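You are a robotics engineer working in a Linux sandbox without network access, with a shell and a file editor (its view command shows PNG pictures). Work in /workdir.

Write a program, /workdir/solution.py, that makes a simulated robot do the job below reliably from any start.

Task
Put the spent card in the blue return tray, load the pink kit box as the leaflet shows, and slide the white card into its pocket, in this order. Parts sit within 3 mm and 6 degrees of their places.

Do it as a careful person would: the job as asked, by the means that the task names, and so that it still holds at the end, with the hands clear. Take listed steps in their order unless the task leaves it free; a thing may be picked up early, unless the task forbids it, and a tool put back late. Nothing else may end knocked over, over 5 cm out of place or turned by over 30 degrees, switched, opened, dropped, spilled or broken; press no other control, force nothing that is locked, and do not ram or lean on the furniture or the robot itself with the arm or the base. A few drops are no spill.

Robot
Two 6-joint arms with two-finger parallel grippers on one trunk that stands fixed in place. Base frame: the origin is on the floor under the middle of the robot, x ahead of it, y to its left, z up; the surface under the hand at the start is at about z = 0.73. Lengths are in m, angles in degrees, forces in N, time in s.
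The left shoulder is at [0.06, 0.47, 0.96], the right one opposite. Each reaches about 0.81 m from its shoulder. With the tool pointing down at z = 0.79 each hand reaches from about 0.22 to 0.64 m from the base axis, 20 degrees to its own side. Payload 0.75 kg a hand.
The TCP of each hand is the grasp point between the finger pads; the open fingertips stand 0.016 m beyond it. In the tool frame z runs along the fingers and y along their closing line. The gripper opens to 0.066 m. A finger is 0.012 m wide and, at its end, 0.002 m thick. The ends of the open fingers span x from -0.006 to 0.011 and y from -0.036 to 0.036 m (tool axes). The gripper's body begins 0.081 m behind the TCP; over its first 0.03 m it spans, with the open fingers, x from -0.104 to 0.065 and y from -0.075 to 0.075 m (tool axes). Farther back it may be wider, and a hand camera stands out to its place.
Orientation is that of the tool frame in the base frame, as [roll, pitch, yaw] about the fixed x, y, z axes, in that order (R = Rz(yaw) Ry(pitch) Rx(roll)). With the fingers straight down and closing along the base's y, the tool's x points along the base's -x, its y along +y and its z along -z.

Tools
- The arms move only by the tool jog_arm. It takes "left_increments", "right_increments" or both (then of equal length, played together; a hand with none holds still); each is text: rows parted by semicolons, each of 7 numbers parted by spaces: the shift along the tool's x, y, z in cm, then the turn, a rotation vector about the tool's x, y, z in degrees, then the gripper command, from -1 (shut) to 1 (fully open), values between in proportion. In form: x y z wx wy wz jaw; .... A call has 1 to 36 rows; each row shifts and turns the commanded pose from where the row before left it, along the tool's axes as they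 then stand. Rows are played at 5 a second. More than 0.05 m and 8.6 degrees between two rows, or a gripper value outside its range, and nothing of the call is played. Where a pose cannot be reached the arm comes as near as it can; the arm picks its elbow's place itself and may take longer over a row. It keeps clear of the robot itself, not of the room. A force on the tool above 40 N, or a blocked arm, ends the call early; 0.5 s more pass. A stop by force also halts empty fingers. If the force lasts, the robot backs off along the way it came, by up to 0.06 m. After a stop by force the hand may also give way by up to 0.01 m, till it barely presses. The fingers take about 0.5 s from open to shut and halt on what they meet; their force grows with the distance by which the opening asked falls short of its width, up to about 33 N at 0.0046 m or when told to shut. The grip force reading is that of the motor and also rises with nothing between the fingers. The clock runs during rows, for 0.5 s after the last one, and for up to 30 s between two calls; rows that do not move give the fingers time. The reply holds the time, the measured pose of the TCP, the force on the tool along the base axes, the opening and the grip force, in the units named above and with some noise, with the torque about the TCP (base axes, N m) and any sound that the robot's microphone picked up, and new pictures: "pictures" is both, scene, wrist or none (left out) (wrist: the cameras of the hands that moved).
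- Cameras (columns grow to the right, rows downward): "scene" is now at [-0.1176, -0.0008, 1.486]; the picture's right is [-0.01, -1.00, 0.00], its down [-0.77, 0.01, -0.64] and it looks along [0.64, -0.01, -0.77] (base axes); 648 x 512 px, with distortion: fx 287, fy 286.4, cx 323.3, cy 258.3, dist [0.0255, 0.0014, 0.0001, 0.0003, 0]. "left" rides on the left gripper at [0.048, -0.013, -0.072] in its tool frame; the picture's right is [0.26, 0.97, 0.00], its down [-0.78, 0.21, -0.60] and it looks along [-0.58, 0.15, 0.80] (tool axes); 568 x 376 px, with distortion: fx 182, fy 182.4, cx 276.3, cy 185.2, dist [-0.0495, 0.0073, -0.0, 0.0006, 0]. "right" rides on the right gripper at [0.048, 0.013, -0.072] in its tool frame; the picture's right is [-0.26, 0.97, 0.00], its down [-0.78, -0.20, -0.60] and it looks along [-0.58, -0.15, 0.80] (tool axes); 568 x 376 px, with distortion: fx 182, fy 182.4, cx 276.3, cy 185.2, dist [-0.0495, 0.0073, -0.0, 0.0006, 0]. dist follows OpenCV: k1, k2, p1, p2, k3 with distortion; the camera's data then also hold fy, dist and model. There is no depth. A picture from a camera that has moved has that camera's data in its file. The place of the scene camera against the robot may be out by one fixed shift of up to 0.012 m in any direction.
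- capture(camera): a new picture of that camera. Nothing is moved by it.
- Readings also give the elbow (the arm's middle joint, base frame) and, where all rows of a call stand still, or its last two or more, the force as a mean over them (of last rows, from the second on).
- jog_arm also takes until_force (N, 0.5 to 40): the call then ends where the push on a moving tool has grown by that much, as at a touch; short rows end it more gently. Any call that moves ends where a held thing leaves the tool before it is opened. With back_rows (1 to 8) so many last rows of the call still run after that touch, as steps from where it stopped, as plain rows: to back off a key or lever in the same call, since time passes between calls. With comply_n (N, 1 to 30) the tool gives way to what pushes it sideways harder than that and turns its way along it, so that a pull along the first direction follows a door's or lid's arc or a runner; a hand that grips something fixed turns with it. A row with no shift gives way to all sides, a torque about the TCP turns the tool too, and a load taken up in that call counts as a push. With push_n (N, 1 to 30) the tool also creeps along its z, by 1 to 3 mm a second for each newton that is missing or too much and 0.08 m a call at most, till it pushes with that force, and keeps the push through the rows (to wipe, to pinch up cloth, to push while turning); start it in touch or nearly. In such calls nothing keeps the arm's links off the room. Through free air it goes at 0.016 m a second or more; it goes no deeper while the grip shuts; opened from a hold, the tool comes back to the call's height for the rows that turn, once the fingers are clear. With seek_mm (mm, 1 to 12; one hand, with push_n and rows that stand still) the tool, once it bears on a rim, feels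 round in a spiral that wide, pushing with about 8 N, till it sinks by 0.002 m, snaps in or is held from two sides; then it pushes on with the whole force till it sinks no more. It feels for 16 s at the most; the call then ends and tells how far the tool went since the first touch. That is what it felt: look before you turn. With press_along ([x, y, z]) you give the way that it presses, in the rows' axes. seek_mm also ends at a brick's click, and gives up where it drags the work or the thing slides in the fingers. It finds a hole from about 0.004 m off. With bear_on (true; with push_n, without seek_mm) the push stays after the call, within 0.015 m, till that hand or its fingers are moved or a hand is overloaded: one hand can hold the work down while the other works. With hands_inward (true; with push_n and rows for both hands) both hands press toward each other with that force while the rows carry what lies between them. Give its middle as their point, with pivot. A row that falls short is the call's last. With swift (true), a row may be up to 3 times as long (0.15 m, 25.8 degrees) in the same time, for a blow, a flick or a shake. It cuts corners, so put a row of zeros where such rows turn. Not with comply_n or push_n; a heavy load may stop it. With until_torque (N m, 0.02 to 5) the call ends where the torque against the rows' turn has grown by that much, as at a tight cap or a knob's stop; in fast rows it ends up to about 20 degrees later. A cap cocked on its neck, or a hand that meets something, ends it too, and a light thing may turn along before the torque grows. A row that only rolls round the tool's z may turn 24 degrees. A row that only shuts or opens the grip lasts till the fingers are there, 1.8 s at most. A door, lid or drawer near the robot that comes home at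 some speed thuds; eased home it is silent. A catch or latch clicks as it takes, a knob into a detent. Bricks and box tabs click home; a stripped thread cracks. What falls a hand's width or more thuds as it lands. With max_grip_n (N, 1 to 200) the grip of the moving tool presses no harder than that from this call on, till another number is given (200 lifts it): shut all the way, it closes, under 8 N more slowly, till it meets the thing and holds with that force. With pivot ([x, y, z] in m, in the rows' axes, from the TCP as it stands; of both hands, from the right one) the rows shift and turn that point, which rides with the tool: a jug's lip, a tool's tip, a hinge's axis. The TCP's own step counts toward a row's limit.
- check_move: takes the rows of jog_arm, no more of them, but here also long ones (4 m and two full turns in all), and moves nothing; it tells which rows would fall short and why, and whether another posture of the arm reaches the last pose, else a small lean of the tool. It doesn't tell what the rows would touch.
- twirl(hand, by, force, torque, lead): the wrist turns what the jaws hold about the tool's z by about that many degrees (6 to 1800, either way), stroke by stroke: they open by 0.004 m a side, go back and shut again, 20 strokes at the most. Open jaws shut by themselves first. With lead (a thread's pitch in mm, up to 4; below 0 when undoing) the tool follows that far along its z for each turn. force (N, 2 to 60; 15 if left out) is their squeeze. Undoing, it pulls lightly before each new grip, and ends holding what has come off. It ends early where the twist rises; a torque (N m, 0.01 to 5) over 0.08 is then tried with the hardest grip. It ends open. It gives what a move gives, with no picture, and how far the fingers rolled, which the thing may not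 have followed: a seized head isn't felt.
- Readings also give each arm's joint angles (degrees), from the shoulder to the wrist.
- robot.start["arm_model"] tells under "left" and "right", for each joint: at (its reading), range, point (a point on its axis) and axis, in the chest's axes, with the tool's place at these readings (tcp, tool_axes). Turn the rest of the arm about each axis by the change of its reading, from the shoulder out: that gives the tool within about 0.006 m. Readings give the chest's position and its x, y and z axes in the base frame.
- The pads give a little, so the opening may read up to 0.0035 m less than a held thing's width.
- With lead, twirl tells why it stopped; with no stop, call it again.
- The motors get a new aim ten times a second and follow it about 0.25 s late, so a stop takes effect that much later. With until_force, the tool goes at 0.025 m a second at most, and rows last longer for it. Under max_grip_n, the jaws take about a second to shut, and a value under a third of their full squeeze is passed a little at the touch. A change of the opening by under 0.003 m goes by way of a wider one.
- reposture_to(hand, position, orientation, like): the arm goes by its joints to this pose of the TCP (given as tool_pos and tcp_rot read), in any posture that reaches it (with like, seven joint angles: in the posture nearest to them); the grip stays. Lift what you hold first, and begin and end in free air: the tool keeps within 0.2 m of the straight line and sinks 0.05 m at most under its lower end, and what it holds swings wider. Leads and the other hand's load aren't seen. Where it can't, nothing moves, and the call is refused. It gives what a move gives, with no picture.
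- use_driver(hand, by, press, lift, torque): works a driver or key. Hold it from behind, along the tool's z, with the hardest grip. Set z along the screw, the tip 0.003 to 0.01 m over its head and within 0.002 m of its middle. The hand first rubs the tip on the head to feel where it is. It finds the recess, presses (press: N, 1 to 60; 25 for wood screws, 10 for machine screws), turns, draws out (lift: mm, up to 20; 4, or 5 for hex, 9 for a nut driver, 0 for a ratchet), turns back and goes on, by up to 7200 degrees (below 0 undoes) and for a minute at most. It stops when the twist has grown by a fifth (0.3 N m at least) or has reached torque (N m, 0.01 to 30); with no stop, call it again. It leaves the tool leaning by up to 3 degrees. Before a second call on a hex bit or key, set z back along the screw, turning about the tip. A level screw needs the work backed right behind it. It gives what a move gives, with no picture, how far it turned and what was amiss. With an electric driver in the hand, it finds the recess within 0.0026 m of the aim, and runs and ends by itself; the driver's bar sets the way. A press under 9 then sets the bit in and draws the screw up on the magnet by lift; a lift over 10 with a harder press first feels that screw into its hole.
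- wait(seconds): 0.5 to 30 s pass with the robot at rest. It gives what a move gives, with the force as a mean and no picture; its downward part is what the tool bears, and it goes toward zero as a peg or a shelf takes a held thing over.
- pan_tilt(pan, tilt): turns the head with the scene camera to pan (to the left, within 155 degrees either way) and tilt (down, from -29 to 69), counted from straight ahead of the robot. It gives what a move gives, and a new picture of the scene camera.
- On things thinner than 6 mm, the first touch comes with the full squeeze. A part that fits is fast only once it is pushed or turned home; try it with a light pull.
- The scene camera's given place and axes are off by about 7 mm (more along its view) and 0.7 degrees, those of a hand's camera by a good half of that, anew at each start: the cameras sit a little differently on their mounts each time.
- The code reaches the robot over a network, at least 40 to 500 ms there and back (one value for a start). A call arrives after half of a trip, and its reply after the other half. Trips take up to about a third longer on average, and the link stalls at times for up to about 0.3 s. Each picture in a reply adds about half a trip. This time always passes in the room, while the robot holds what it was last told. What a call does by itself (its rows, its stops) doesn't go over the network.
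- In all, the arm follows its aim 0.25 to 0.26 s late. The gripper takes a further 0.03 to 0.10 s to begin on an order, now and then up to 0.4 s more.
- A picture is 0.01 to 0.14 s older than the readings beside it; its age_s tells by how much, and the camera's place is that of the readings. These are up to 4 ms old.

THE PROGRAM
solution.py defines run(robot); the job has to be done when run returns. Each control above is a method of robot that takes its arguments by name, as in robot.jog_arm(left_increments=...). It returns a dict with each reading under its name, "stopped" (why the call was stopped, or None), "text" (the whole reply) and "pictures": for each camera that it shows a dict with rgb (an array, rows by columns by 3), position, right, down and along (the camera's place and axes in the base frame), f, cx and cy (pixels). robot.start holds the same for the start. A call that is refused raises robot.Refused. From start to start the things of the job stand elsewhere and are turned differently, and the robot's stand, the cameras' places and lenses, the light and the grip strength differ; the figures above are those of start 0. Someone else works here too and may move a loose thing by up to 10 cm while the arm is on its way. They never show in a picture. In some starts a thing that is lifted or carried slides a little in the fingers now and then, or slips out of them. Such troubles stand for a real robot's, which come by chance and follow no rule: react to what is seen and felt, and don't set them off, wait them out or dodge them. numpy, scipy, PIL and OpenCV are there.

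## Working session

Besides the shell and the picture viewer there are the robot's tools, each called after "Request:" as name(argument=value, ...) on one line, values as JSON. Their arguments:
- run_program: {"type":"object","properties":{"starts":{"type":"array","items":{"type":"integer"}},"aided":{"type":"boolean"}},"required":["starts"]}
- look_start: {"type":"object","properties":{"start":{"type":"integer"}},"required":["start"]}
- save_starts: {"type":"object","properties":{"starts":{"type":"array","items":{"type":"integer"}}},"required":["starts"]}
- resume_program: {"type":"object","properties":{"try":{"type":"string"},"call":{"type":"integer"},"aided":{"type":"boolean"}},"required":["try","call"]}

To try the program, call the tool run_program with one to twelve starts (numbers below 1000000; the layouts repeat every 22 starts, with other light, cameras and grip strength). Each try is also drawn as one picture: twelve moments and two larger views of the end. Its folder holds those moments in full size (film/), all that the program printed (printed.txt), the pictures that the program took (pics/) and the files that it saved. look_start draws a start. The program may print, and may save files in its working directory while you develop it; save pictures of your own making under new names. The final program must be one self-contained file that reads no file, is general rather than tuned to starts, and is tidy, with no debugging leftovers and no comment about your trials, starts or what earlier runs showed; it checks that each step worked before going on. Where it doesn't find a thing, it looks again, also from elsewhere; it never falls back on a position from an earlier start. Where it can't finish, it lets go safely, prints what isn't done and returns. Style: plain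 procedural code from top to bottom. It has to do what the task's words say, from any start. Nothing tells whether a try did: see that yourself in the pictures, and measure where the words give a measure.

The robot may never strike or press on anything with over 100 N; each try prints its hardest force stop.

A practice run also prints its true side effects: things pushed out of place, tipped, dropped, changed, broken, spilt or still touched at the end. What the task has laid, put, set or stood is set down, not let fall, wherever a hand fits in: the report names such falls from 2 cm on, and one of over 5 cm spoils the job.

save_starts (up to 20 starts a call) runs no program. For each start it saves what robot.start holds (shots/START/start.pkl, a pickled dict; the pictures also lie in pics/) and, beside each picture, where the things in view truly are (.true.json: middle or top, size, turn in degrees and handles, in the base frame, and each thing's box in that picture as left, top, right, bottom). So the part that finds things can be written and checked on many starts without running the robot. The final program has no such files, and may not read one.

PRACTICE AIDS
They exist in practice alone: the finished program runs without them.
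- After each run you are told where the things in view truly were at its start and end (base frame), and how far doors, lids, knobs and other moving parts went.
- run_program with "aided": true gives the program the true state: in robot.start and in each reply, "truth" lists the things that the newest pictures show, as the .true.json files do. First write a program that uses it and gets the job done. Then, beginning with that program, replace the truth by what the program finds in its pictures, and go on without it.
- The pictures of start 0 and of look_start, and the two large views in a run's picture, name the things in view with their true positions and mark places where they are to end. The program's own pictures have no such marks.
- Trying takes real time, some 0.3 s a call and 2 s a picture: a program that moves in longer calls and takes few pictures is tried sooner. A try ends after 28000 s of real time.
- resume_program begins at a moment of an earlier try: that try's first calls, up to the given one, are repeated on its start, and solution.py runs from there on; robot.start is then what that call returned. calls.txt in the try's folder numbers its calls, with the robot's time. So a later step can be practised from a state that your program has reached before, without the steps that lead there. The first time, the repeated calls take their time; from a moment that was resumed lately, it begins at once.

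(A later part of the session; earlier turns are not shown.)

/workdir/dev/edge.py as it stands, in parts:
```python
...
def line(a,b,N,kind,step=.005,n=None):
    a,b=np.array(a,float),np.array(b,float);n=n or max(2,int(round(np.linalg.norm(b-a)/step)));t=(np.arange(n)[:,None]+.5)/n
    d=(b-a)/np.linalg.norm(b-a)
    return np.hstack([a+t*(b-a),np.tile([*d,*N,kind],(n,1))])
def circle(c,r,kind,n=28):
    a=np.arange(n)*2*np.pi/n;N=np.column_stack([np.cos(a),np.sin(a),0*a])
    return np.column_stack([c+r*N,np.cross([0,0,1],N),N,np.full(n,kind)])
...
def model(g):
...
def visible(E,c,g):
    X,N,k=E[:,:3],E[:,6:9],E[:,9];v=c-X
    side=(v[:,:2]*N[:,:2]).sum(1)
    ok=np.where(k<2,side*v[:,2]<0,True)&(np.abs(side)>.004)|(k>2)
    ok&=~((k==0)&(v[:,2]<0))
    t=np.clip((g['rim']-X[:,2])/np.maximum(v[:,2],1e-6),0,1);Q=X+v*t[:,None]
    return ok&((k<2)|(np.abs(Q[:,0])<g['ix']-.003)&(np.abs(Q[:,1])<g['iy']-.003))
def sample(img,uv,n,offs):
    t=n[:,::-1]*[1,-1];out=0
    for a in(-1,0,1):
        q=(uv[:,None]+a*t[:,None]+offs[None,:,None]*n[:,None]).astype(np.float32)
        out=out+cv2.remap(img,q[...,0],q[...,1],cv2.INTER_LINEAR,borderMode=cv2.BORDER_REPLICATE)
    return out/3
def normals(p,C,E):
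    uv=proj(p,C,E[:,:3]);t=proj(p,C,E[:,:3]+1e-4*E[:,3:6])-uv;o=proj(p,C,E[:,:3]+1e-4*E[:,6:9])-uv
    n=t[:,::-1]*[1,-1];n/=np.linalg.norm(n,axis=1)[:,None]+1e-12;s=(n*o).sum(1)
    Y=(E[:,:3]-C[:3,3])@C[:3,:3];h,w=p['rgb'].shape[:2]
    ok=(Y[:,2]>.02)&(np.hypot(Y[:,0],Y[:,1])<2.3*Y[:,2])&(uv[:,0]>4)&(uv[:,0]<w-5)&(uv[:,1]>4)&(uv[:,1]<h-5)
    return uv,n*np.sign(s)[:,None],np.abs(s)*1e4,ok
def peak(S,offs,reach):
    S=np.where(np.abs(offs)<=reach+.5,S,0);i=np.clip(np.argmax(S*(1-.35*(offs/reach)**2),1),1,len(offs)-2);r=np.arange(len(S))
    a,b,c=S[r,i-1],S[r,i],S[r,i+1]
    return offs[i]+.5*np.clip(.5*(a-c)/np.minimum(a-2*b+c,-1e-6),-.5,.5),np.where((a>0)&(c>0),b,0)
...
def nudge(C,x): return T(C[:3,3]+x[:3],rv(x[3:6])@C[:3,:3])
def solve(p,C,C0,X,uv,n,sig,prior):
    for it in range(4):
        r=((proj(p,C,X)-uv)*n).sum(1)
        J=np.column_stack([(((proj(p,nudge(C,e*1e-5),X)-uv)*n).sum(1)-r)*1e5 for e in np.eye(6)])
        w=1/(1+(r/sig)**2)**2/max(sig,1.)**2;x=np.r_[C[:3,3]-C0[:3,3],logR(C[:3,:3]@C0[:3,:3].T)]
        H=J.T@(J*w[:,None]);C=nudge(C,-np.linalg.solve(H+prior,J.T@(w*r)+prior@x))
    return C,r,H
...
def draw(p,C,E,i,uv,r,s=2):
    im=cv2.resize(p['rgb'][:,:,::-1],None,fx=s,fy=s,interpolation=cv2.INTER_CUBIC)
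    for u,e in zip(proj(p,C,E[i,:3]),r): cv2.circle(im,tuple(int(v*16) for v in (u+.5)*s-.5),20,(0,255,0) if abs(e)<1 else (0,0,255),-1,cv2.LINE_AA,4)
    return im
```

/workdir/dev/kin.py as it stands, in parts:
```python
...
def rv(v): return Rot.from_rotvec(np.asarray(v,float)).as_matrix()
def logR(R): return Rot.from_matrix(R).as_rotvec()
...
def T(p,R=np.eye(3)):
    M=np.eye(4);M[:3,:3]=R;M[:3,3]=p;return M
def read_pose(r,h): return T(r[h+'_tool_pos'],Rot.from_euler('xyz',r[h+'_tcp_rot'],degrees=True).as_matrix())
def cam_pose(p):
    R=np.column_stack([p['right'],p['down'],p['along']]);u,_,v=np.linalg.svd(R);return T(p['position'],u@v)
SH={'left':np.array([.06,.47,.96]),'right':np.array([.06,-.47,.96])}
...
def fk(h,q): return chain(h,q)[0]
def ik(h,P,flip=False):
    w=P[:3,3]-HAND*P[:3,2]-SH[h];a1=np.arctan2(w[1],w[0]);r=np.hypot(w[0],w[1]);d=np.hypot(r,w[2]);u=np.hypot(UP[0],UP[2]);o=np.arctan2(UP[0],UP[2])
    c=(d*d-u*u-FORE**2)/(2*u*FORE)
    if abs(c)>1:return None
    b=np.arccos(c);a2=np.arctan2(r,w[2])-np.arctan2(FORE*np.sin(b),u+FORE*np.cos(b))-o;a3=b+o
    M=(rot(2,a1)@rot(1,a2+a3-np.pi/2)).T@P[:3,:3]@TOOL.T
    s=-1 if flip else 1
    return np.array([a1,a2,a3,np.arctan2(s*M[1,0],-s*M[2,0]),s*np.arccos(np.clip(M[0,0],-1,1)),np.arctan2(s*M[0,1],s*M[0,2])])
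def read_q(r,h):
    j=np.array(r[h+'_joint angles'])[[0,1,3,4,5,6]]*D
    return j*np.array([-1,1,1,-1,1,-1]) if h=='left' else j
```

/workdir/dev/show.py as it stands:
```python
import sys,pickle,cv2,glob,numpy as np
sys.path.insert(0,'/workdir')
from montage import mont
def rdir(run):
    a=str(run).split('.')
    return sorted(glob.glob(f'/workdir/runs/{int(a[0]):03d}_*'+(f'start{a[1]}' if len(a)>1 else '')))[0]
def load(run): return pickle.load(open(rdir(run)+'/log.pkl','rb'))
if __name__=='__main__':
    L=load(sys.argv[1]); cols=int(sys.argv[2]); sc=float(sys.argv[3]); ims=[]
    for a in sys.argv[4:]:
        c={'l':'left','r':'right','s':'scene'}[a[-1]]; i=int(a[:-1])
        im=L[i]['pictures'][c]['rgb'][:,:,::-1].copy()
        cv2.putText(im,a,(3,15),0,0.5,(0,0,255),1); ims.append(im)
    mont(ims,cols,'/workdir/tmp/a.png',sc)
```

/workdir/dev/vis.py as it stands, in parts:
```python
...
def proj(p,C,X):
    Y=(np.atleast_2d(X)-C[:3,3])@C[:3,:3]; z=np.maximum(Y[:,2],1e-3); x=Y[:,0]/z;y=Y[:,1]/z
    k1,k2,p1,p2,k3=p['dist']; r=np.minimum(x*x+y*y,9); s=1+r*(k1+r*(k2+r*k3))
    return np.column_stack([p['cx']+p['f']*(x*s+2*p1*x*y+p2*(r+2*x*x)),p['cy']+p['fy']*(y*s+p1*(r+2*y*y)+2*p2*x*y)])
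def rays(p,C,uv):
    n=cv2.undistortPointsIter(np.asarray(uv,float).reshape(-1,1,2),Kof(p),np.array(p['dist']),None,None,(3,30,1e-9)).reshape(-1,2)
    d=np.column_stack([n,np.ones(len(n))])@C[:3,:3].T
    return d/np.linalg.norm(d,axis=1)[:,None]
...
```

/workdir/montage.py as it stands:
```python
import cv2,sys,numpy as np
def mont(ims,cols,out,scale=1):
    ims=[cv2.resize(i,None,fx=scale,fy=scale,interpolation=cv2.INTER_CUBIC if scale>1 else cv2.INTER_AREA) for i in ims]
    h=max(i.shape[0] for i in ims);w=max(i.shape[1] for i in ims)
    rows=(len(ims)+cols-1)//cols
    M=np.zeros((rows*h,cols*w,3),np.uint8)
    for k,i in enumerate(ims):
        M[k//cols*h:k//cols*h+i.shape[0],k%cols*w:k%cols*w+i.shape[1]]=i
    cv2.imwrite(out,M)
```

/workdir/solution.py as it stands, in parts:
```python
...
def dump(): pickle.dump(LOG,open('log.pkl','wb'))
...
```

```bash
cd /workdir; cat > tmp/t.py <<'E'
import sys; sys.path.insert(0,'/workdir/dev')
from vis import *
L=load(6)
im=np.full((700,1800,3),255,np.uint8)
for row,h in enumerate(('right','left')):
    U=[r for r in L if r['tag']=='tri'+h];q0=ik(h,U[0]['cmd'][h])
    A=np.array([(ik(h,r['cmd'][h])-q0)/D for r in U]);Bq=np.array([(ik(h,read_pose(r,h))-q0)/D for r in U]);Q=np.array([(read_q(r,h)-q0)/D for r in U])
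    for k in range(6):
        s=[170,70,85,110,110,110][k];c=np.array([300*k+150,350*row+175])
        for v in np.arange(-3,3,.5):cv2.line(im,(300*k,int(c[1]-v*s)),(300*k+290,int(c[1]-v*s)),(0,0,0) if v==0 else (220,220,220)) if abs(v*s)<175 else 0
        cv2.polylines(im,[np.int32(c+np.column_stack([A[:,k],-Bq[:,k]])*s)],False,(255,0,0),1)
        for a,b in zip(A[:,k],Q[:,k]):cv2.circle(im,(int(c[0]+a*s),int(c[1]-b*s)),2,(0,0,255),-1)
cv2.imwrite('tmp/a.png',im)
print(np.diff([r['t'] for r in U])[:10])
E
python3 tmp/t.py
```

```text
[0.9 0.9 1.  0.9 1.  0.9 1.  0.9 1.  0.9]
```

View /workdir/tmp/a.png

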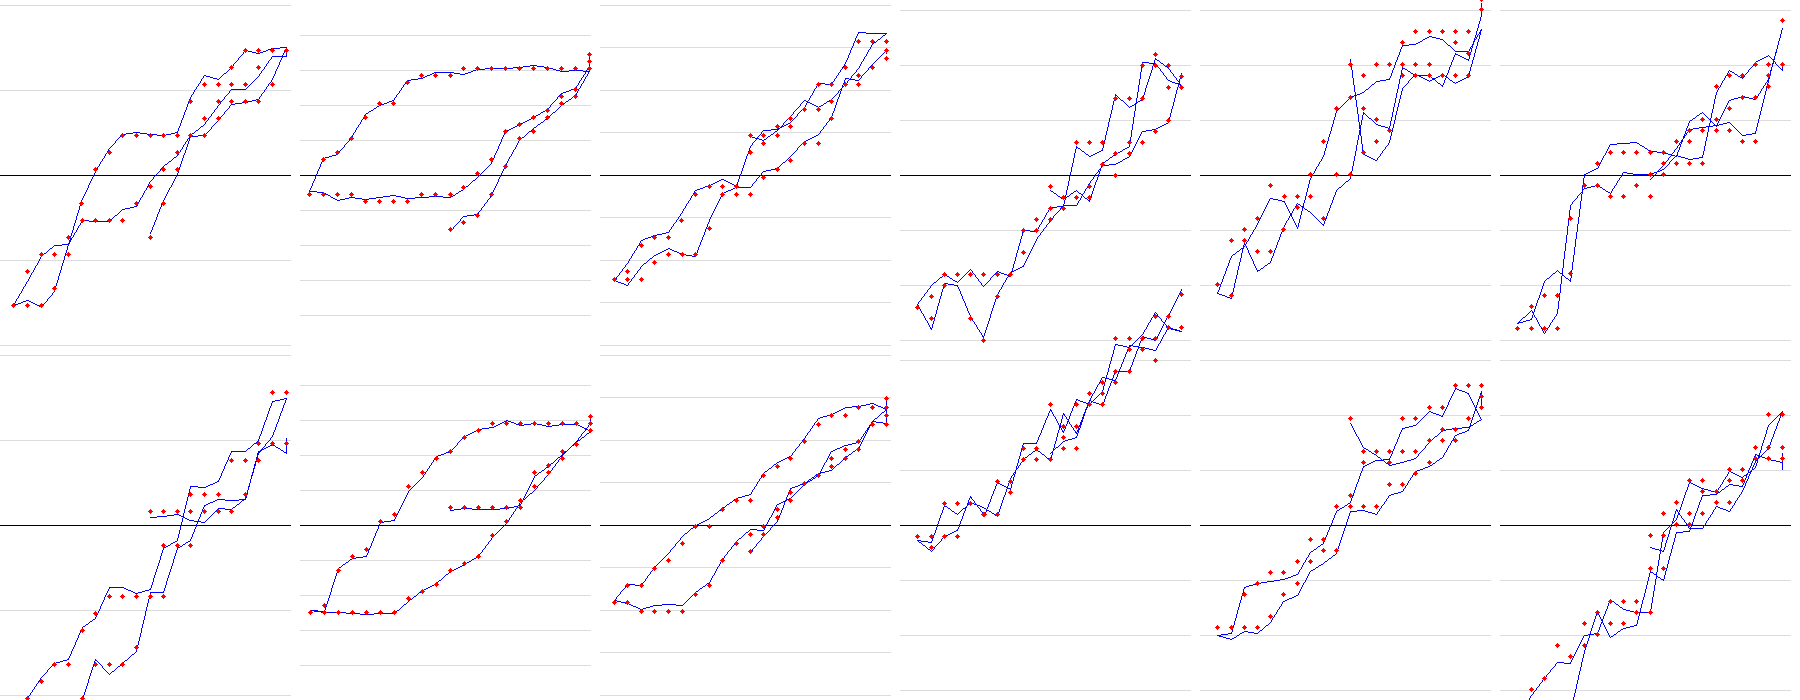

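```bash
cd /workdir
cat > dev/grip.py <<'E'
from kfit import *
L=load('5.6');B=L[0]['B'];cal={}
for h in SH:
    U=[v for v in V if v['run']=='5.6' and v['h']==h and not(h=='right' and v['j'] in(10,20))]
    M0=np.linalg.inv(read_pose(L[0],h))@cam_pose(L[0]['pictures'][h])
    def tool(x,q): return T(x[12:15]-B)@fk(h,q+x[6:12]+x[15:21]*np.sin(q)+x[21:27]*np.cos(q))
    def res(x):
        out=[]
        for v in U:
            C=tool(x,ik(h,read_pose(L[v['j']],h)))@M0@T(x[:3],rv(x[3:6]));Y=np.linalg.inv(C)@[0,0,.86,1]
            out.append(np.r_[((v['C']@Y)[:3]-[0,0,.86])*2e3,logR(v['C'][:3,:3]@C[:3,:3].T)/D*8])
        return np.r_[np.ravel(out),x[:3]/.003,x[3:6]/.005,x[6:12]/.06,x[12:15]/.001,x[15:]/.008]
    x=least_squares(res,np.zeros(27)).x;M=M0@T(x[:3],rv(x[3:6]));print(h,M[:3,3]*1e3)
    cal[h]=(M,{j:tool(x,ik(h,read_pose(L[j],h))) for j in(58,60)})
p=L[0]['pictures']['right'];M=cal['right'][0]
def ony(uv,y):
    d=rays(p,M,uv);return (M[:3,3]+d*((y-M[1,3])/d[:,1])[:,None])*1e3
print(ony([(216.5,162.5),(223,176),(196,326),(176,343),(135,226),(100,232),(72,247),(65,270),(75,297),(171,344),(145,374)],-.033)[:,[0,2]].T)
print(ony([(335.5,132),(335.5,149),(424,315),(438,324),(417,167),(460,158),(505,182),(517,225),(510,248),(441,325)],.033)[:,[0,2]].T)
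ims=[]
for j,plane,off in((58,0,0),(60,1,.025),(58,0,.075)):
    q=L[j]['pictures']['left'];C=cal['left'][1][j]@cal['left'][0];P=cal['right'][1][j];res_=.0004
    a,z=np.meshgrid(np.arange(-.12,.12,res_),np.arange(-.25,.03,res_))
    X=np.column_stack([a.ravel(),0*a.ravel()+off,z.ravel()] if plane==0 else [0*a.ravel()+off,a.ravel(),z.ravel()])
    uv=proj(q,C,X@P[:3,:3].T+P[:3,3]).astype(np.float32).reshape(*a.shape,2)
    im=cv2.remap((255*(q['rgb'][:,:,::-1]/255)**.6).astype(np.uint8),uv[...,0],uv[...,1],cv2.INTER_CUBIC)
    for u in range(-120,120,20):
        for w in range(-240,30,20):cv2.circle(im,(int((u+120)/.4),int((w+250)/.4)),4 if u==0 or w==0 else 2,(0,255,0),-1)
    ims.append(im);print((np.linalg.inv(P)@C)[:3,3])
mont(ims,3,'/workdir/tmp/a.png',1)
E
cd dev; python3 grip.py
```

```text
left [ 47.71 -13.22 -73.13]
right [ 47.51  12.99 -75.44]
[[  7.37  -1.7  -17.73 -10.37  21.68  27.31  29.26  27.23  22.47  -8.38  -2.96]
 [ 13.93  13.39 -55.98 -62.26 -44.38 -50.9  -56.14 -59.72 -62.49 -62.92 -69.84]]
[[  8.45  -2.71  -5.66  -1.36  25.42  31.36  31.71  28.33  25.43  -0.35]
 [ 13.51  16.66 -61.51 -64.4  -47.99 -55.34 -61.08 -63.97 -64.73 -64.83]]
[ 0.02  0.27 -0.09]
[ 0.27 -0.01 -0.09]
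[ 0.02  0.27 -0.09]
```

View /workdir/tmp/a.png

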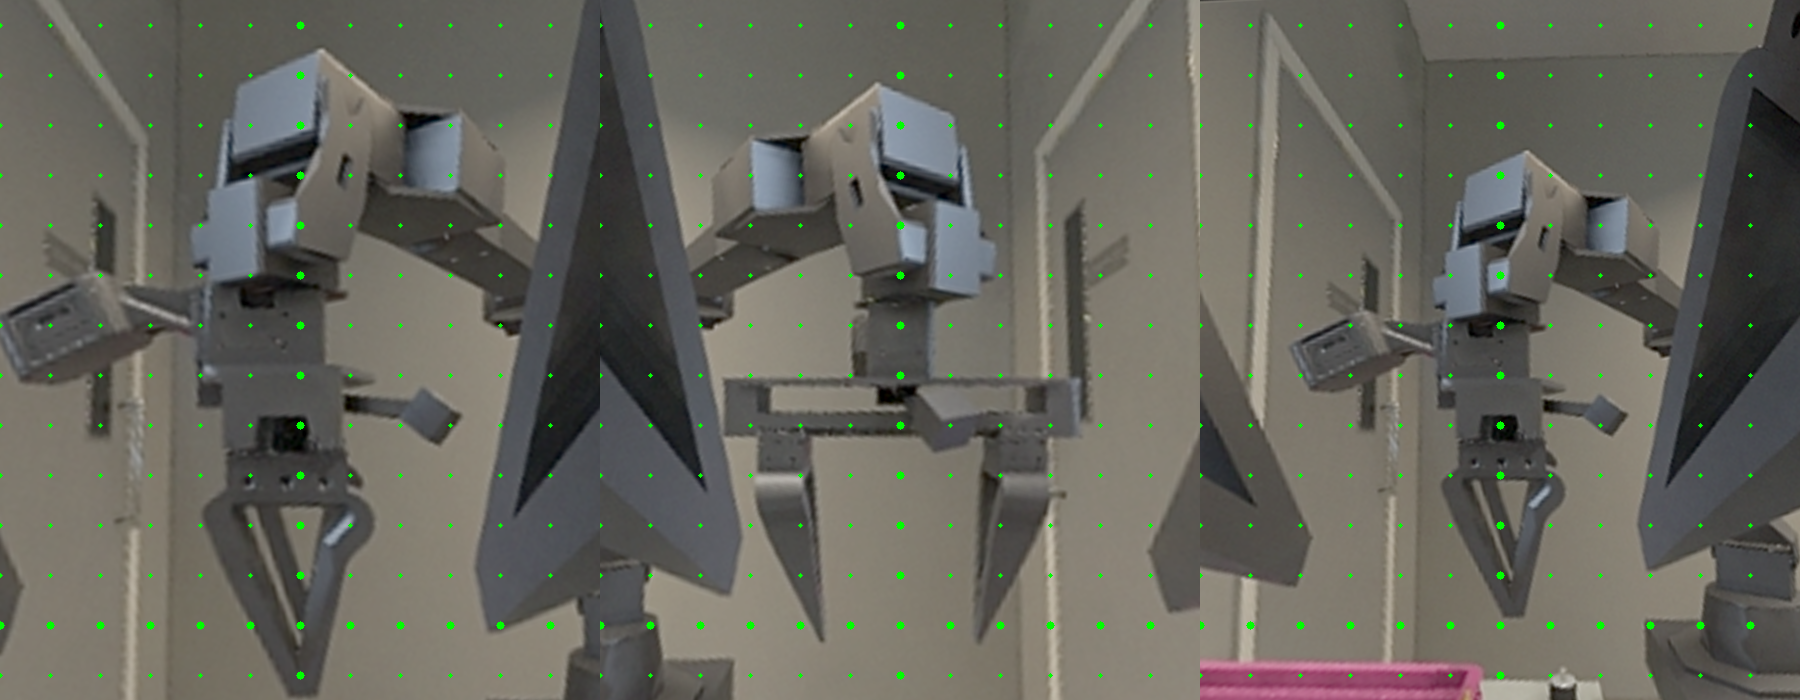

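```bash
cd /workdir; cat > dev/fing.py <<'E'
from edge import *
np.set_printoptions(suppress=True,linewidth=200,precision=2)
F0=dict(ax=.008,ay=0.,az=.015,bx=-.002,by=0.,bz=.015,cx=-.025,cy=.005,kx=.017,ky=.004,ox=.008,oy=.002,px=.017,py=.016)
def fmodel(f,w,cam):
    E=[]
    for s in(1,-1):
        pt=lambda x,y,z:np.array([x,s*(w/2+y),z])
        A,B,Cc,K,O,P=pt(f['ax'],f['ay'],f['az']),pt(f['bx'],f['by'],f['bz']),pt(f['cx'],f['cy'],-.045),pt(f['kx'],f['ky'],-.035),pt(f['ox'],f['oy'],f['az']),pt(f['px'],f['py'],-.035)
        if w>.05:E+=[line(B,Cc,[-1,-s,0],0,n=30)[2:],line(A,B,[0,-s,1],0,n=8)[1:-1]]
        E+=[line(O,P,[1,s,0],0,n=30)[1:(27 if s*cam[1]<0 else 18)]]
    return np.vstack(E)
def fmatch(p,M,E,reach):
    uv,n,scale,ok=normals(p,M,E);offs=np.arange(-reach-6,reach+6.1,.5);P=sample(p['rgb'].astype(np.float32),uv,n,offs);lum=P.mean(2)
    ins=np.roll(lum,5,1);S=np.clip(gaussian_filter1d(lum,1.6,axis=1,order=1),0,None)/(ins+20)*(np.roll(lum,9,1)<110)
    o,s=peak(S,offs,reach);ok&=s>.05
    return np.flatnonzero(ok),(uv+o[:,None]*n)[ok],n[ok]
if __name__=='__main__':
    G=[]
    for s in range(24):
        d=pickle.load(open(f'/workdir/shots/{s}/start.pkl','rb'))
        for h in SH:
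            if s not in(4,6):G.append(dict(h=h,M0=np.linalg.inv(read_pose(d,h))@cam_pose(d['pictures'][h]),P=[(d['pictures'][h],d[h+'_grip_width'])]))
    for run in('5.6','5.4'):
        L=load(run)
        for h in SH:G.append(dict(h=h,M0=np.linalg.inv(read_pose(L[0],h))@cam_pose(L[0]['pictures'][h]),P=[(r['pictures'][h],r[h+'_grip_width']) for k,r in enumerate(L[:56]) if h in r['pictures'] and (r[h+'_grip_width']<.06 or k%5==0)]))
    f=dict(F0);prior=np.diag([1/.0025**2]*3+[1/.005**2]*3)
    for g in G:g['M']=g['M0'].copy()
    keys=[k for k in f if k not in('az','ay')]
    for reach in(16,12,9,6,4,3,2,2):
        for g in G:g['m']=[fmatch(p,g['M'],fmodel(f,w,g['M0'][:3,3]),reach) for p,w in g['P']]
        for it in range(3):
            A=np.eye(len(keys))/.004**2;b=A@np.array([f[k]-F0[k] for k in keys]);st=[];sig=max(reach*.4,.7)
            for g in G:
                def res(M,f):return np.concatenate([((proj(p,M,fmodel(f,w,g['M0'][:3,3])[i,:3])-uv)*n).sum(1) for (p,w),(i,uv,n) in zip(g['P'],g['m'])])
                r=res(g['M'],f);w=1/(1+(r/sig)**2)**2/len(g['P'])**.5;g['r']=r
                J=np.column_stack([(res(nudge(g['M'],e*1e-6),f)-r)*1e6 for e in np.eye(6)]);K=np.column_stack([(res(g['M'],{**f,k:f[k]+1e-6})-r)*1e6 for k in keys])
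                x=np.r_[g['M'][:3,3]-g['M0'][:3,3],logR(g['M'][:3,:3]@g['M0'][:3,:3].T)];g['x']=x
                Hi=np.linalg.inv(J.T@(J*w[:,None])+prior);JK=J.T@(K*w[:,None]);gj=J.T@(w*r)+prior@x
                A+=K.T@(K*w[:,None])-JK.T@Hi@JK;b+=K.T@(w*r)-JK.T@Hi@gj;st.append((Hi,JK,gj))
            d=-np.linalg.solve(A,b)
            for k,v in zip(keys,d):f[k]+=v
            for g,(Hi,JK,gj) in zip(G,st):g['M']=nudge(g['M'],-Hi@(gj+JK@d))
        print(reach,np.median([np.median(np.abs(g['r'])) for g in G]),{k:round(float(v)*1e3,2) for k,v in f.items()})
    X=np.array([np.r_[g['x'][:3]*1e3,g['x'][3:]/D] for g in G]);print(X.mean(0),X.std(0));print(X[-4:]);print(np.array([np.median(np.abs(g['r'])) for g in G]))
    print(np.array([g['M'][:3,3]*[1,1 if g['h']=='right' else -1,1] for g in G]).mean(0)*1e3,np.array([g['M'][:3,3]*[1,1 if g['h']=='right' else -1,1] for g in G]).std(0)*1e3)
    ims=[]
    for g,k in((G[3],0),(G[10],0),(G[-1],1),(G[-2],3)):
        p,w=g['P'][k];E=fmodel(f,w,g['M0'][:3,3]);i,uv,n=g['m'][k];ims.append(draw(p,g['M'],E,i,uv,((proj(p,g['M'],E[i,:3])-uv)*n).sum(1))[200:,150:1000])
    mont(ims,2,'/workdir/tmp/a.png',.8)
E
cd dev; time python3 fing.py
```

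```text
16 0.46375353544419307 {'ax': 0.53, 'ay': 0.0, 'az': 15.0, 'bx': -1.85, 'by': -0.21, 'bz': 13.12, 'cx': -22.81, 'cy': 5.71, 'kx': 17.0, 'ky': 4.0, 'ox': 7.93, 'oy': 1.92, 'px': 17.26, 'py': 22.75}
12 0.17137635822299477 {'ax': -1.25, 'ay': 0.0, 'az': 15.0, 'bx': -1.91, 'by': -0.15, 'bz': 15.03, 'cx': -23.15, 'cy': 5.72, 'kx': 17.0, 'ky': 4.0, 'ox': 7.99, 'oy': 2.74, 'px': 18.24, 'py': 23.7}
9 0.14843881794773667 {'ax': 1.52, 'ay': 0.0, 'az': 15.0, 'bx': -1.67, 'by': -0.36, 'bz': 14.7, 'cx': -22.86, 'cy': 5.46, 'kx': 17.0, 'ky': 4.0, 'ox': 8.19, 'oy': 2.5, 'px': 18.46, 'py': 23.57}
6 0.11176017858644796 {'ax': 8.47, 'ay': 0.0, 'az': 15.0, 'bx': -1.28, 'by': -0.58, 'bz': 14.16, 'cx': -22.24, 'cy': 5.11, 'kx': 17.0, 'ky': 4.0, 'ox': 8.13, 'oy': 2.07, 'px': 18.28, 'py': 23.41}
4 0.09788133027549151 {'ax': 14.22, 'ay': 0.0, 'az': 15.0, 'bx': -1.38, 'by': -0.46, 'bz': 14.61, 'cx': -22.49, 'cy': 5.25, 'kx': 17.0, 'ky': 4.0, 'ox': 7.92, 'oy': 2.01, 'px': 18.17, 'py': 23.05}
3 0.09244000679431733 {'ax': 12.34, 'ay': 0.0, 'az': 15.0, 'bx': -1.46, 'by': -0.36, 'bz': 15.28, 'cx': -22.72, 'cy': 5.37, 'kx': 17.0, 'ky': 4.0, 'ox': 7.93, 'oy': 2.17, 'px': 18.21, 'py': 23.16}
2 0.0950740474157201 {'ax': 13.91, 'ay': 0.0, 'az': 15.0, 'bx': -1.45, 'by': -0.36, 'bz': 15.29, 'cx': -22.72, 'cy': 5.36, 'kx': 17.0, 'ky': 4.0, 'ox': 7.94, 'oy': 2.19, 'px': 18.2, 'py': 23.22}
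2 0.09730995087792751 {'ax': 13.18, 'ay': 0.0, 'az': 15.0, 'bx': -1.38, 'by': -0.4, 'bz': 15.26, 'cx': -22.66, 'cy': 5.33, 'kx': 17.0, 'ky': 4.0, 'ox': 7.96, 'oy': 2.16, 'px': 18.21, 'py': 23.23}
[-0.08  0.33 -0.46 -0.09 -0.01  0.03] [3.76 2.35 4.13 0.14 0.11 0.17]
[[-1.75  0.28 -0.02  0.01 -0.03 -0.21]
 [-1.15  0.22 -1.77 -0.01 -0.07  0.34]
 [ 4.09  2.54  0.53 -0.27  0.17  0.17]
 [-0.18  0.33 -6.66 -0.16 -0.    0.06]]
[0.13 0.12 0.13 0.08 0.08 0.09 0.1  0.15 0.12 0.09 0.12 0.07 0.14 0.1  0.1  0.09 0.1  0.11 0.16 0.08 0.1  0.16 0.12 0.1  0.1  0.08 0.07 0.07 0.09 0.05 0.1  0.11 0.11 0.05 0.09 0.08 0.09 0.1  0.09
 0.11 0.14 0.06 0.08 0.11 0.1  0.09 0.12 0.08]
[ 48.28  12.4  -72.94] [3.57 2.22 3.93]
real	0m33.281s
user	0m32.979s
sys	0m0.360s
```

View /workdir/tmp/a.png

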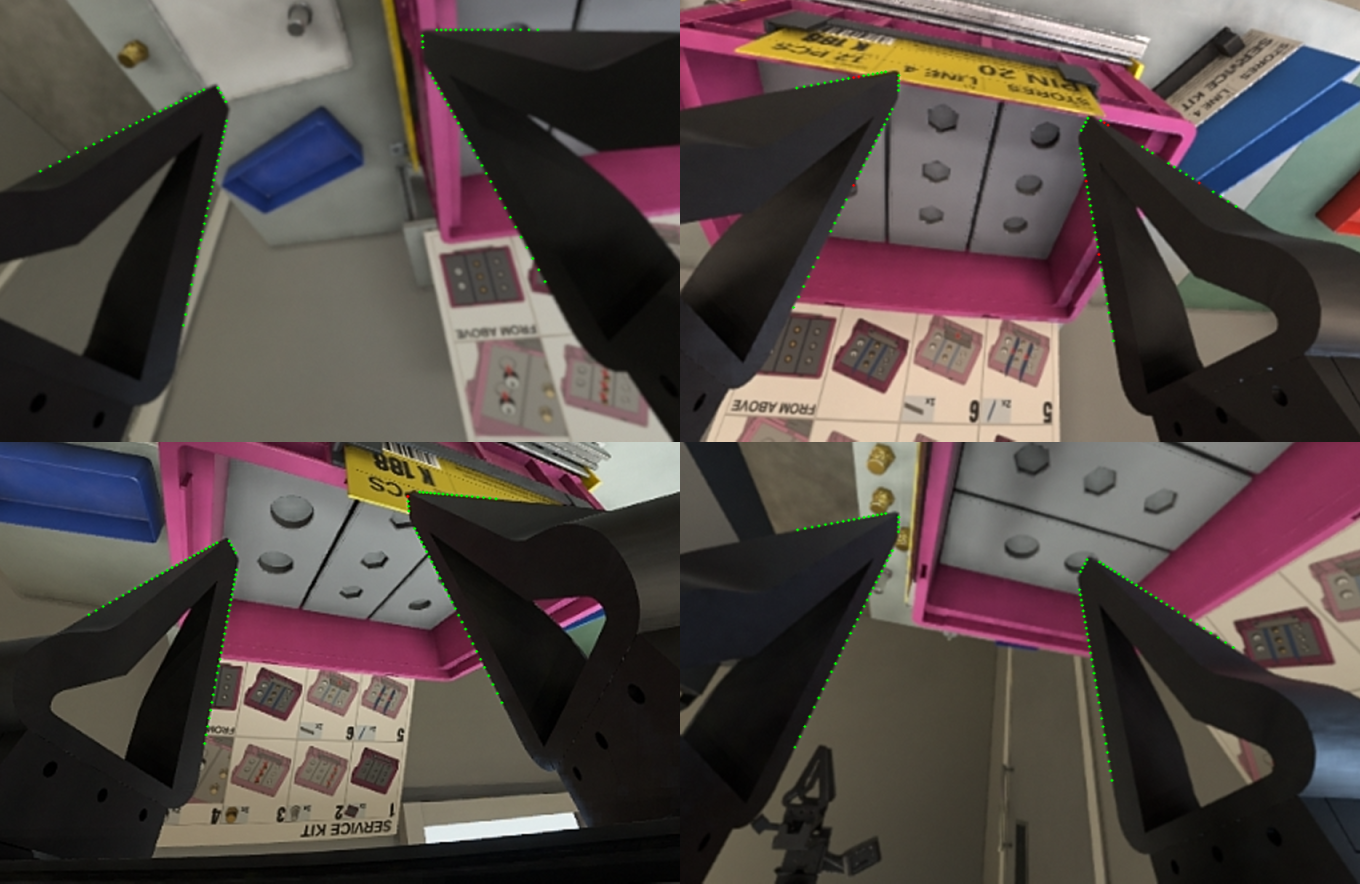

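```bash
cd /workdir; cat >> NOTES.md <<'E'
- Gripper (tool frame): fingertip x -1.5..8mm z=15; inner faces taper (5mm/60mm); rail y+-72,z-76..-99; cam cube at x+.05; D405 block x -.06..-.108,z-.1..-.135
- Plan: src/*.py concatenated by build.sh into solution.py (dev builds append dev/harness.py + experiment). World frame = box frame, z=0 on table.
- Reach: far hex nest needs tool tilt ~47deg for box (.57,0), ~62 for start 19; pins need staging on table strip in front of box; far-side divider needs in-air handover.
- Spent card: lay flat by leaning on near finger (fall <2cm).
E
mkdir -p src; cat > src/10_base.py <<'E'
"""Swap the card of the kit box and load the box as its leaflet shows.

Places are 4 x 4 poses in the box's frame: the origin is on the table under the middle of the box,
x points away from the robot, y to the left, z up. Both arms are calibrated against the box with
their own cameras, and every later picture of the box refines that.
"""
import itertools

import cv2
import numpy as np
from scipy.ndimage import gaussian_filter1d

DEG = np.pi / 180
HANDS = ("right", "left")
SIDE = {"left": 1, "right": -1}
OTHER = {"left": "right", "right": "left"}

# The arms.
UPPER_ARM = np.array([0.05955, 0, 0.3])
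FOREARM, HAND, REACH = 0.3, 0.1997, 0.603
JOINT_LOW = np.array([-120, -70, 15, -150, 12, -165]) * DEG
JOINT_HIGH = np.array([120, 66, 160, 150, 120, 165]) * DEG
OPEN = 0.066

# The box.
RIM, FOAM, NEST_FLOOR = 0.187, 0.1056, 0.0976
OUTER, RIM_INNER, INNER = (0.1486, 0.198), (0.1364, 0.182), (0.1328, 0.173)
SLOTS = (0.055, -0.055)
NESTS = {"pin": [(0.07, 0.11), (0, 0.11), (-0.07, 0.11)],
         "stopper": [(0.07, 0), (0, 0), (-0.07, 0)],
         "bump stop": [(0.04, -0.11), (-0.04, -0.11)]}
NEST_RADIUS = {"pin": 0.0158, "stopper": 0.0149, "bump stop": 0.0209}

world = {}
arms = {}
things = []


class Trouble(Exception):
    """A step did not work."""


# ---------------------------------------------------------------- poses and kinematics

def turn(axis, degrees):
    c, s = np.cos(degrees * DEG), np.sin(degrees * DEG)
    rows = {"x": [[1, 0, 0], [0, c, -s], [0, s, c]], "y": [[c, 0, s], [0, 1, 0], [-s, 0, c]],
            "z": [[c, -s, 0], [s, c, 0], [0, 0, 1]]}[axis]
    out = np.eye(4)
    out[:3, :3] = rows
    return out


def shift(x, y, z):
    out = np.eye(4)
    out[:3, 3] = x, y, z
    return out


def twist(v):
    """The pose of a shift and a rotation vector."""
    out = shift(*v[:3])
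    out[:3, :3] = cv2.Rodrigues(np.array(v[3:], float))[0]
    return out


def untwist(pose):
    return np.r_[pose[:3, 3], cv2.Rodrigues(np.ascontiguousarray(pose[:3, :3]))[0].ravel()]


def inverse(pose):
    out = np.eye(4)
    out[:3, :3] = pose[:3, :3].T
    out[:3, 3] = -pose[:3, :3].T @ pose[:3, 3]
    return out


def apply(pose, points):
    return np.asarray(points, float) @ pose[:3, :3].T + pose[:3, 3]


def unit(v):
    return v / (np.linalg.norm(v, axis=-1, keepdims=True) + 1e-12)


def yaw_of(pose):
    return np.arctan2(pose[1, 0], pose[0, 0]) / DEG


def lean_of(pose):
    return np.arccos(np.clip(pose[2, 2], -1, 1)) / DEG


def pointing(heading, tilt):
    """The tool pointing down, then tilted forward along the heading."""
    return turn("z", heading) @ turn("y", 180 - tilt)


def blend(a, b, share):
    out = a @ twist(np.r_[0, 0, 0, untwist(inverse(a) @ b)[3:] * share])
    out[:3, 3] = a[:3, 3] + share * (b[:3, 3] - a[:3, 3])
    return out


def chain(hand, q, root=np.eye(4)):
    """The tool's pose and the frames of the six joints at the angles q."""
    a = np.asarray(q) / DEG
    waist = root @ shift(*arms[hand]["shoulder"]) @ turn("z", a[0])
    upper = waist @ turn("y", a[1])
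    elbow = upper @ shift(*UPPER_ARM) @ turn("y", a[2] - 90)
    fore = elbow @ shift(FOREARM, 0, 0) @ turn("x", a[3])
    wrist = fore @ turn("y", a[4])
    roll = wrist @ turn("x", a[5])
    return roll @ shift(HAND, 0, 0) @ turn("y", 90), (waist, upper, elbow, fore, wrist, roll)


def joint_twists(frames, about):
    """How each joint shifts the point `about` and turns it, as columns."""
    axes = np.array([f[:3, k] for f, k in zip(frames, (2, 1, 1, 0, 1, 0))])
    return np.vstack([np.cross(axes, about - np.array([f[:3, 3] for f in frames])).T, axes.T])


def solve_joints(hand, pose):
    """The joint angles of a tool pose in the robot's frame, or None beyond the arm's reach."""
    w = pose[:3, 3] - HAND * pose[:3, 2] - arms[hand]["shoulder"]
    upper, crook = np.linalg.norm(UPPER_ARM), np.arctan2(UPPER_ARM[0], UPPER_ARM[2])
    cos_bend = (w @ w - upper ** 2 - FOREARM ** 2) / (2 * upper * FOREARM)
    if abs(cos_bend) > 1:
        return None
    bend = np.arccos(cos_bend)
    waist = np.arctan2(w[1], w[0])
    lift = (np.arctan2(np.hypot(w[0], w[1]), w[2]) - crook
            - np.arctan2(FOREARM * np.sin(bend), upper + FOREARM * cos_bend))
    m = turn("y", 90 - (lift + bend + crook) / DEG) @ turn("z", -waist / DEG) @ pose @ turn("y", -90)
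    return np.array([waist, lift, bend + crook, np.arctan2(m[1, 0], -m[2, 0]),
                     np.arccos(np.clip(m[0, 0], -1, 1)), np.arctan2(m[0, 1], m[0, 2])])


def root_of(hand):
    return shift(*arms[hand]["cal"][:3]) @ world["base"]


def joint_errors(hand, q):
    cal = arms[hand]["cal"]
    return cal[3:9] + cal[9:15] * np.sin(q) + cal[15:21] * np.cos(q)


def true_chain(hand, q):
    return chain(hand, q + joint_errors(hand, q), root_of(hand))


def tool_of(hand):
    return true_chain(hand, arms[hand]["q"])[0]


def mount_of(hand):
    return twist(arms[hand]["cal"][21:]) @ arms[hand]["mount"]


def joints_for(hand, pose):
    """The joint readings at which the tool truly is at the pose, or None if there are none."""
    true = solve_joints(hand, inverse(root_of(hand)) @ pose)
    if true is None:
        return None
    q = true - joint_errors(hand, true - joint_errors(hand, true))
    return q if (q > JOINT_LOW).all() and (q < JOINT_HIGH).all() else None


def within_reach(hand, pose, reach=REACH):
    """The pose, drawn in toward the shoulder if the arm is too short for it."""
    w = pose[:3, 3] - HAND * pose[:3, 2] - apply(root_of(hand), arms[hand]["shoulder"])
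    excess = np.hypot(w[0], w[1]) - np.sqrt(max(reach ** 2 - w[2] ** 2, 0))
    return shift(*(-max(excess, 0) * unit(w[:2])), 0) @ pose


def heading_to(hand, point):
    w = np.asarray(point[:2]) - apply(root_of(hand), arms[hand]["shoulder"])[:2]
    return np.arctan2(w[1], w[0]) / DEG


# ---------------------------------------------------------------- readings

def read_pose(reply, hand):
    roll, pitch, yaw = reply[hand + "_tcp_rot"]
    return shift(*reply[hand + "_tool_pos"]) @ turn("z", yaw) @ turn("y", pitch) @ turn("x", roll)


def note(reply):
    """Keep a reply's readings. The tool's position is read finer than the joints, so it refines them."""
    for hand in HANDS:
        if hand + "_joint angles" not in reply:
            continue
        q = np.array(reply[hand + "_joint angles"])[[0, 1, 3, 4, 5, 6]] * DEG
        q[[0, 3, 5]] *= -SIDE[hand]
        tool, frames = chain(hand, q)
        jac = joint_twists(frames, tool[:3, 3])[:3]
        miss = np.array(reply[hand + "_tool_pos"]) - tool[:3, 3]
        arms[hand]["q"] = q + jac.T @ np.linalg.solve(jac @ jac.T + 0.03 * np.eye(3), miss)
        arms[hand]["width"] = reply[hand + "_grip_width"]
    return reply


def camera_pose(picture):
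    u, _, v = np.linalg.svd(np.column_stack([picture["right"], picture["down"], picture["along"]]))
    out = shift(*picture["position"])
    out[:3, :3] = u @ v
    return out


def begin(robot):
    start = robot.start
    world.clear()
    world.update(robot=robot, base=np.eye(4))
    things.clear()
    for hand in HANDS:
        pose = read_pose(start, hand)
        picture = robot.capture(camera=hand)["pictures"][hand]
        arms[hand] = dict(shoulder=np.array([0.06, 0.47 * SIDE[hand], 0.96]), command=pose, jaw=1.0,
                          mount=inverse(pose) @ camera_pose(picture), cal=np.zeros(27), sights=[], held=None,
                          lag=np.array([[0, -0.5, -0.3, 0, 0, -0.1], [0, 1.4, 0.4, 0, 0.3, 0.1]]) * DEG)
    note(start)


E
cat > src/20_edges.py <<'E'
# ---------------------------------------------------------------- fitting edge models to pictures

# An edge sample is a row: point, direction, outward normal, kind.
PINK, SLOT, NEST, DARK, BLUE, YELLOW, ANY = range(7)


def segment(a, b, outward, kind, count=None):
    a, b = np.array(a, float), np.array(b, float)
    count = count or max(2, round(np.linalg.norm(b - a) / 0.005))
    share = (np.arange(count)[:, None] + 0.5) / count
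    return np.hstack([a + share * (b - a), np.tile([*unit(b - a), *outward, kind], (count, 1))])


def ring(radius, z, kind, count=28, hexagon=False):
    """A circle, or a hexagon with its corners on the x axis and its flats at that radius."""
    angle = (np.arange(count) + 0.5) * 2 * np.pi / count
    face = (np.floor(angle / (60 * DEG)) + 0.5) * 60 * DEG if hexagon else angle
    reach, zero = radius / np.cos(angle - face), np.zeros(count)
    return np.column_stack([reach * np.cos(angle), reach * np.sin(angle), zero + z, -np.sin(face), np.cos(face),
                            zero, np.cos(face), np.sin(face), zero, zero + kind])


def project(view, points):
    """Pixels of points given in the camera's frame."""
    depth = np.maximum(points[..., 2], 1e-3)
    x, y = points[..., 0] / depth, points[..., 1] / depth
    k1, k2, p1, p2, k3 = view["dist"]
    r = np.minimum(x * x + y * y, 9)
    s = 1 + r * (k1 + r * (k2 + r * k3))
    return np.stack([view["cx"] + view["f"] * (x * s + 2 * p1 * x * y + p2 * (r + 2 * x * x)),
                     view["cy"] + view["fy"] * (y * s + p1 * (r + 2 * y * y) + 2 * p2 * x * y)], -1)


def pixels(view, points):
    return project(view, apply(inverse(view["pose"]), points))


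def on_level(view, uv, z):
    """Where the rays through these pixels meet the level z."""
    matrix = np.array([[view["f"], 0, view["cx"]], [0, view["fy"], view["cy"]], [0, 0, 1]])
    flat = cv2.undistortPoints(np.array(uv, float).reshape(-1, 1, 2), matrix, np.array(view["dist"], float))
    rays = np.column_stack([flat.reshape(-1, 2), np.ones(len(flat))]) @ view["pose"][:3, :3].T
    eye = view["pose"][:3, 3]
    return eye + rays * ((z - eye[2]) / np.minimum(rays[:, 2], -1e-3))[:, None]


def look_up(image, uv):
    uv = uv.astype(np.float32)
    return cv2.remap(image, uv[..., 0], uv[..., 1], cv2.INTER_LINEAR)


def blank(view, mask, points):
    """Blank the outline of a convex solid, given in the camera's frame, in a mask."""
    points = points[points[:, 2] > 0.004]
    if len(points) > 2:
        hull = cv2.convexHull(np.clip(project(view, points), -5000, 5000).round().astype(np.int32))
        cv2.fillConvexPoly(mask, hull, 0)
        cv2.polylines(mask, [hull], True, 0, 2)


def edge_strength(kind, colours, line_width):
    """How well each place along the search lines looks like an edge of that kind."""
    red, green, blue = colours.transpose(2, 0, 1)
    light = colours.mean(2) + 12
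    tint = np.ptp(colours, axis=2) / light

    def inside(a, n=5):
        return np.roll(a, n, 1)

    def outside(a, n=6):
        return np.roll(a, -n, 1)

    def rise(a):
        return gaussian_filter1d(a, 1.6, axis=1, order=1)

    if kind == PINK:
        pink = np.minimum(red - green, 2 * (blue - green) + (red - green) / 4) / light
        plain = (outside(pink) < 0.15) & (outside(tint) < 0.45) & (outside(light) > 37)
        return -rise(red - green) / inside(light) * (inside(pink) > 0.3) * plain / 0.04
    if kind == SLOT:
        half = np.clip(np.round(line_width), 1, 14).astype(int)[:, None]
        at, row, last = np.arange(light.shape[1]), np.arange(len(light))[:, None], light.shape[1] - 1
        total = np.cumsum(light, 1)
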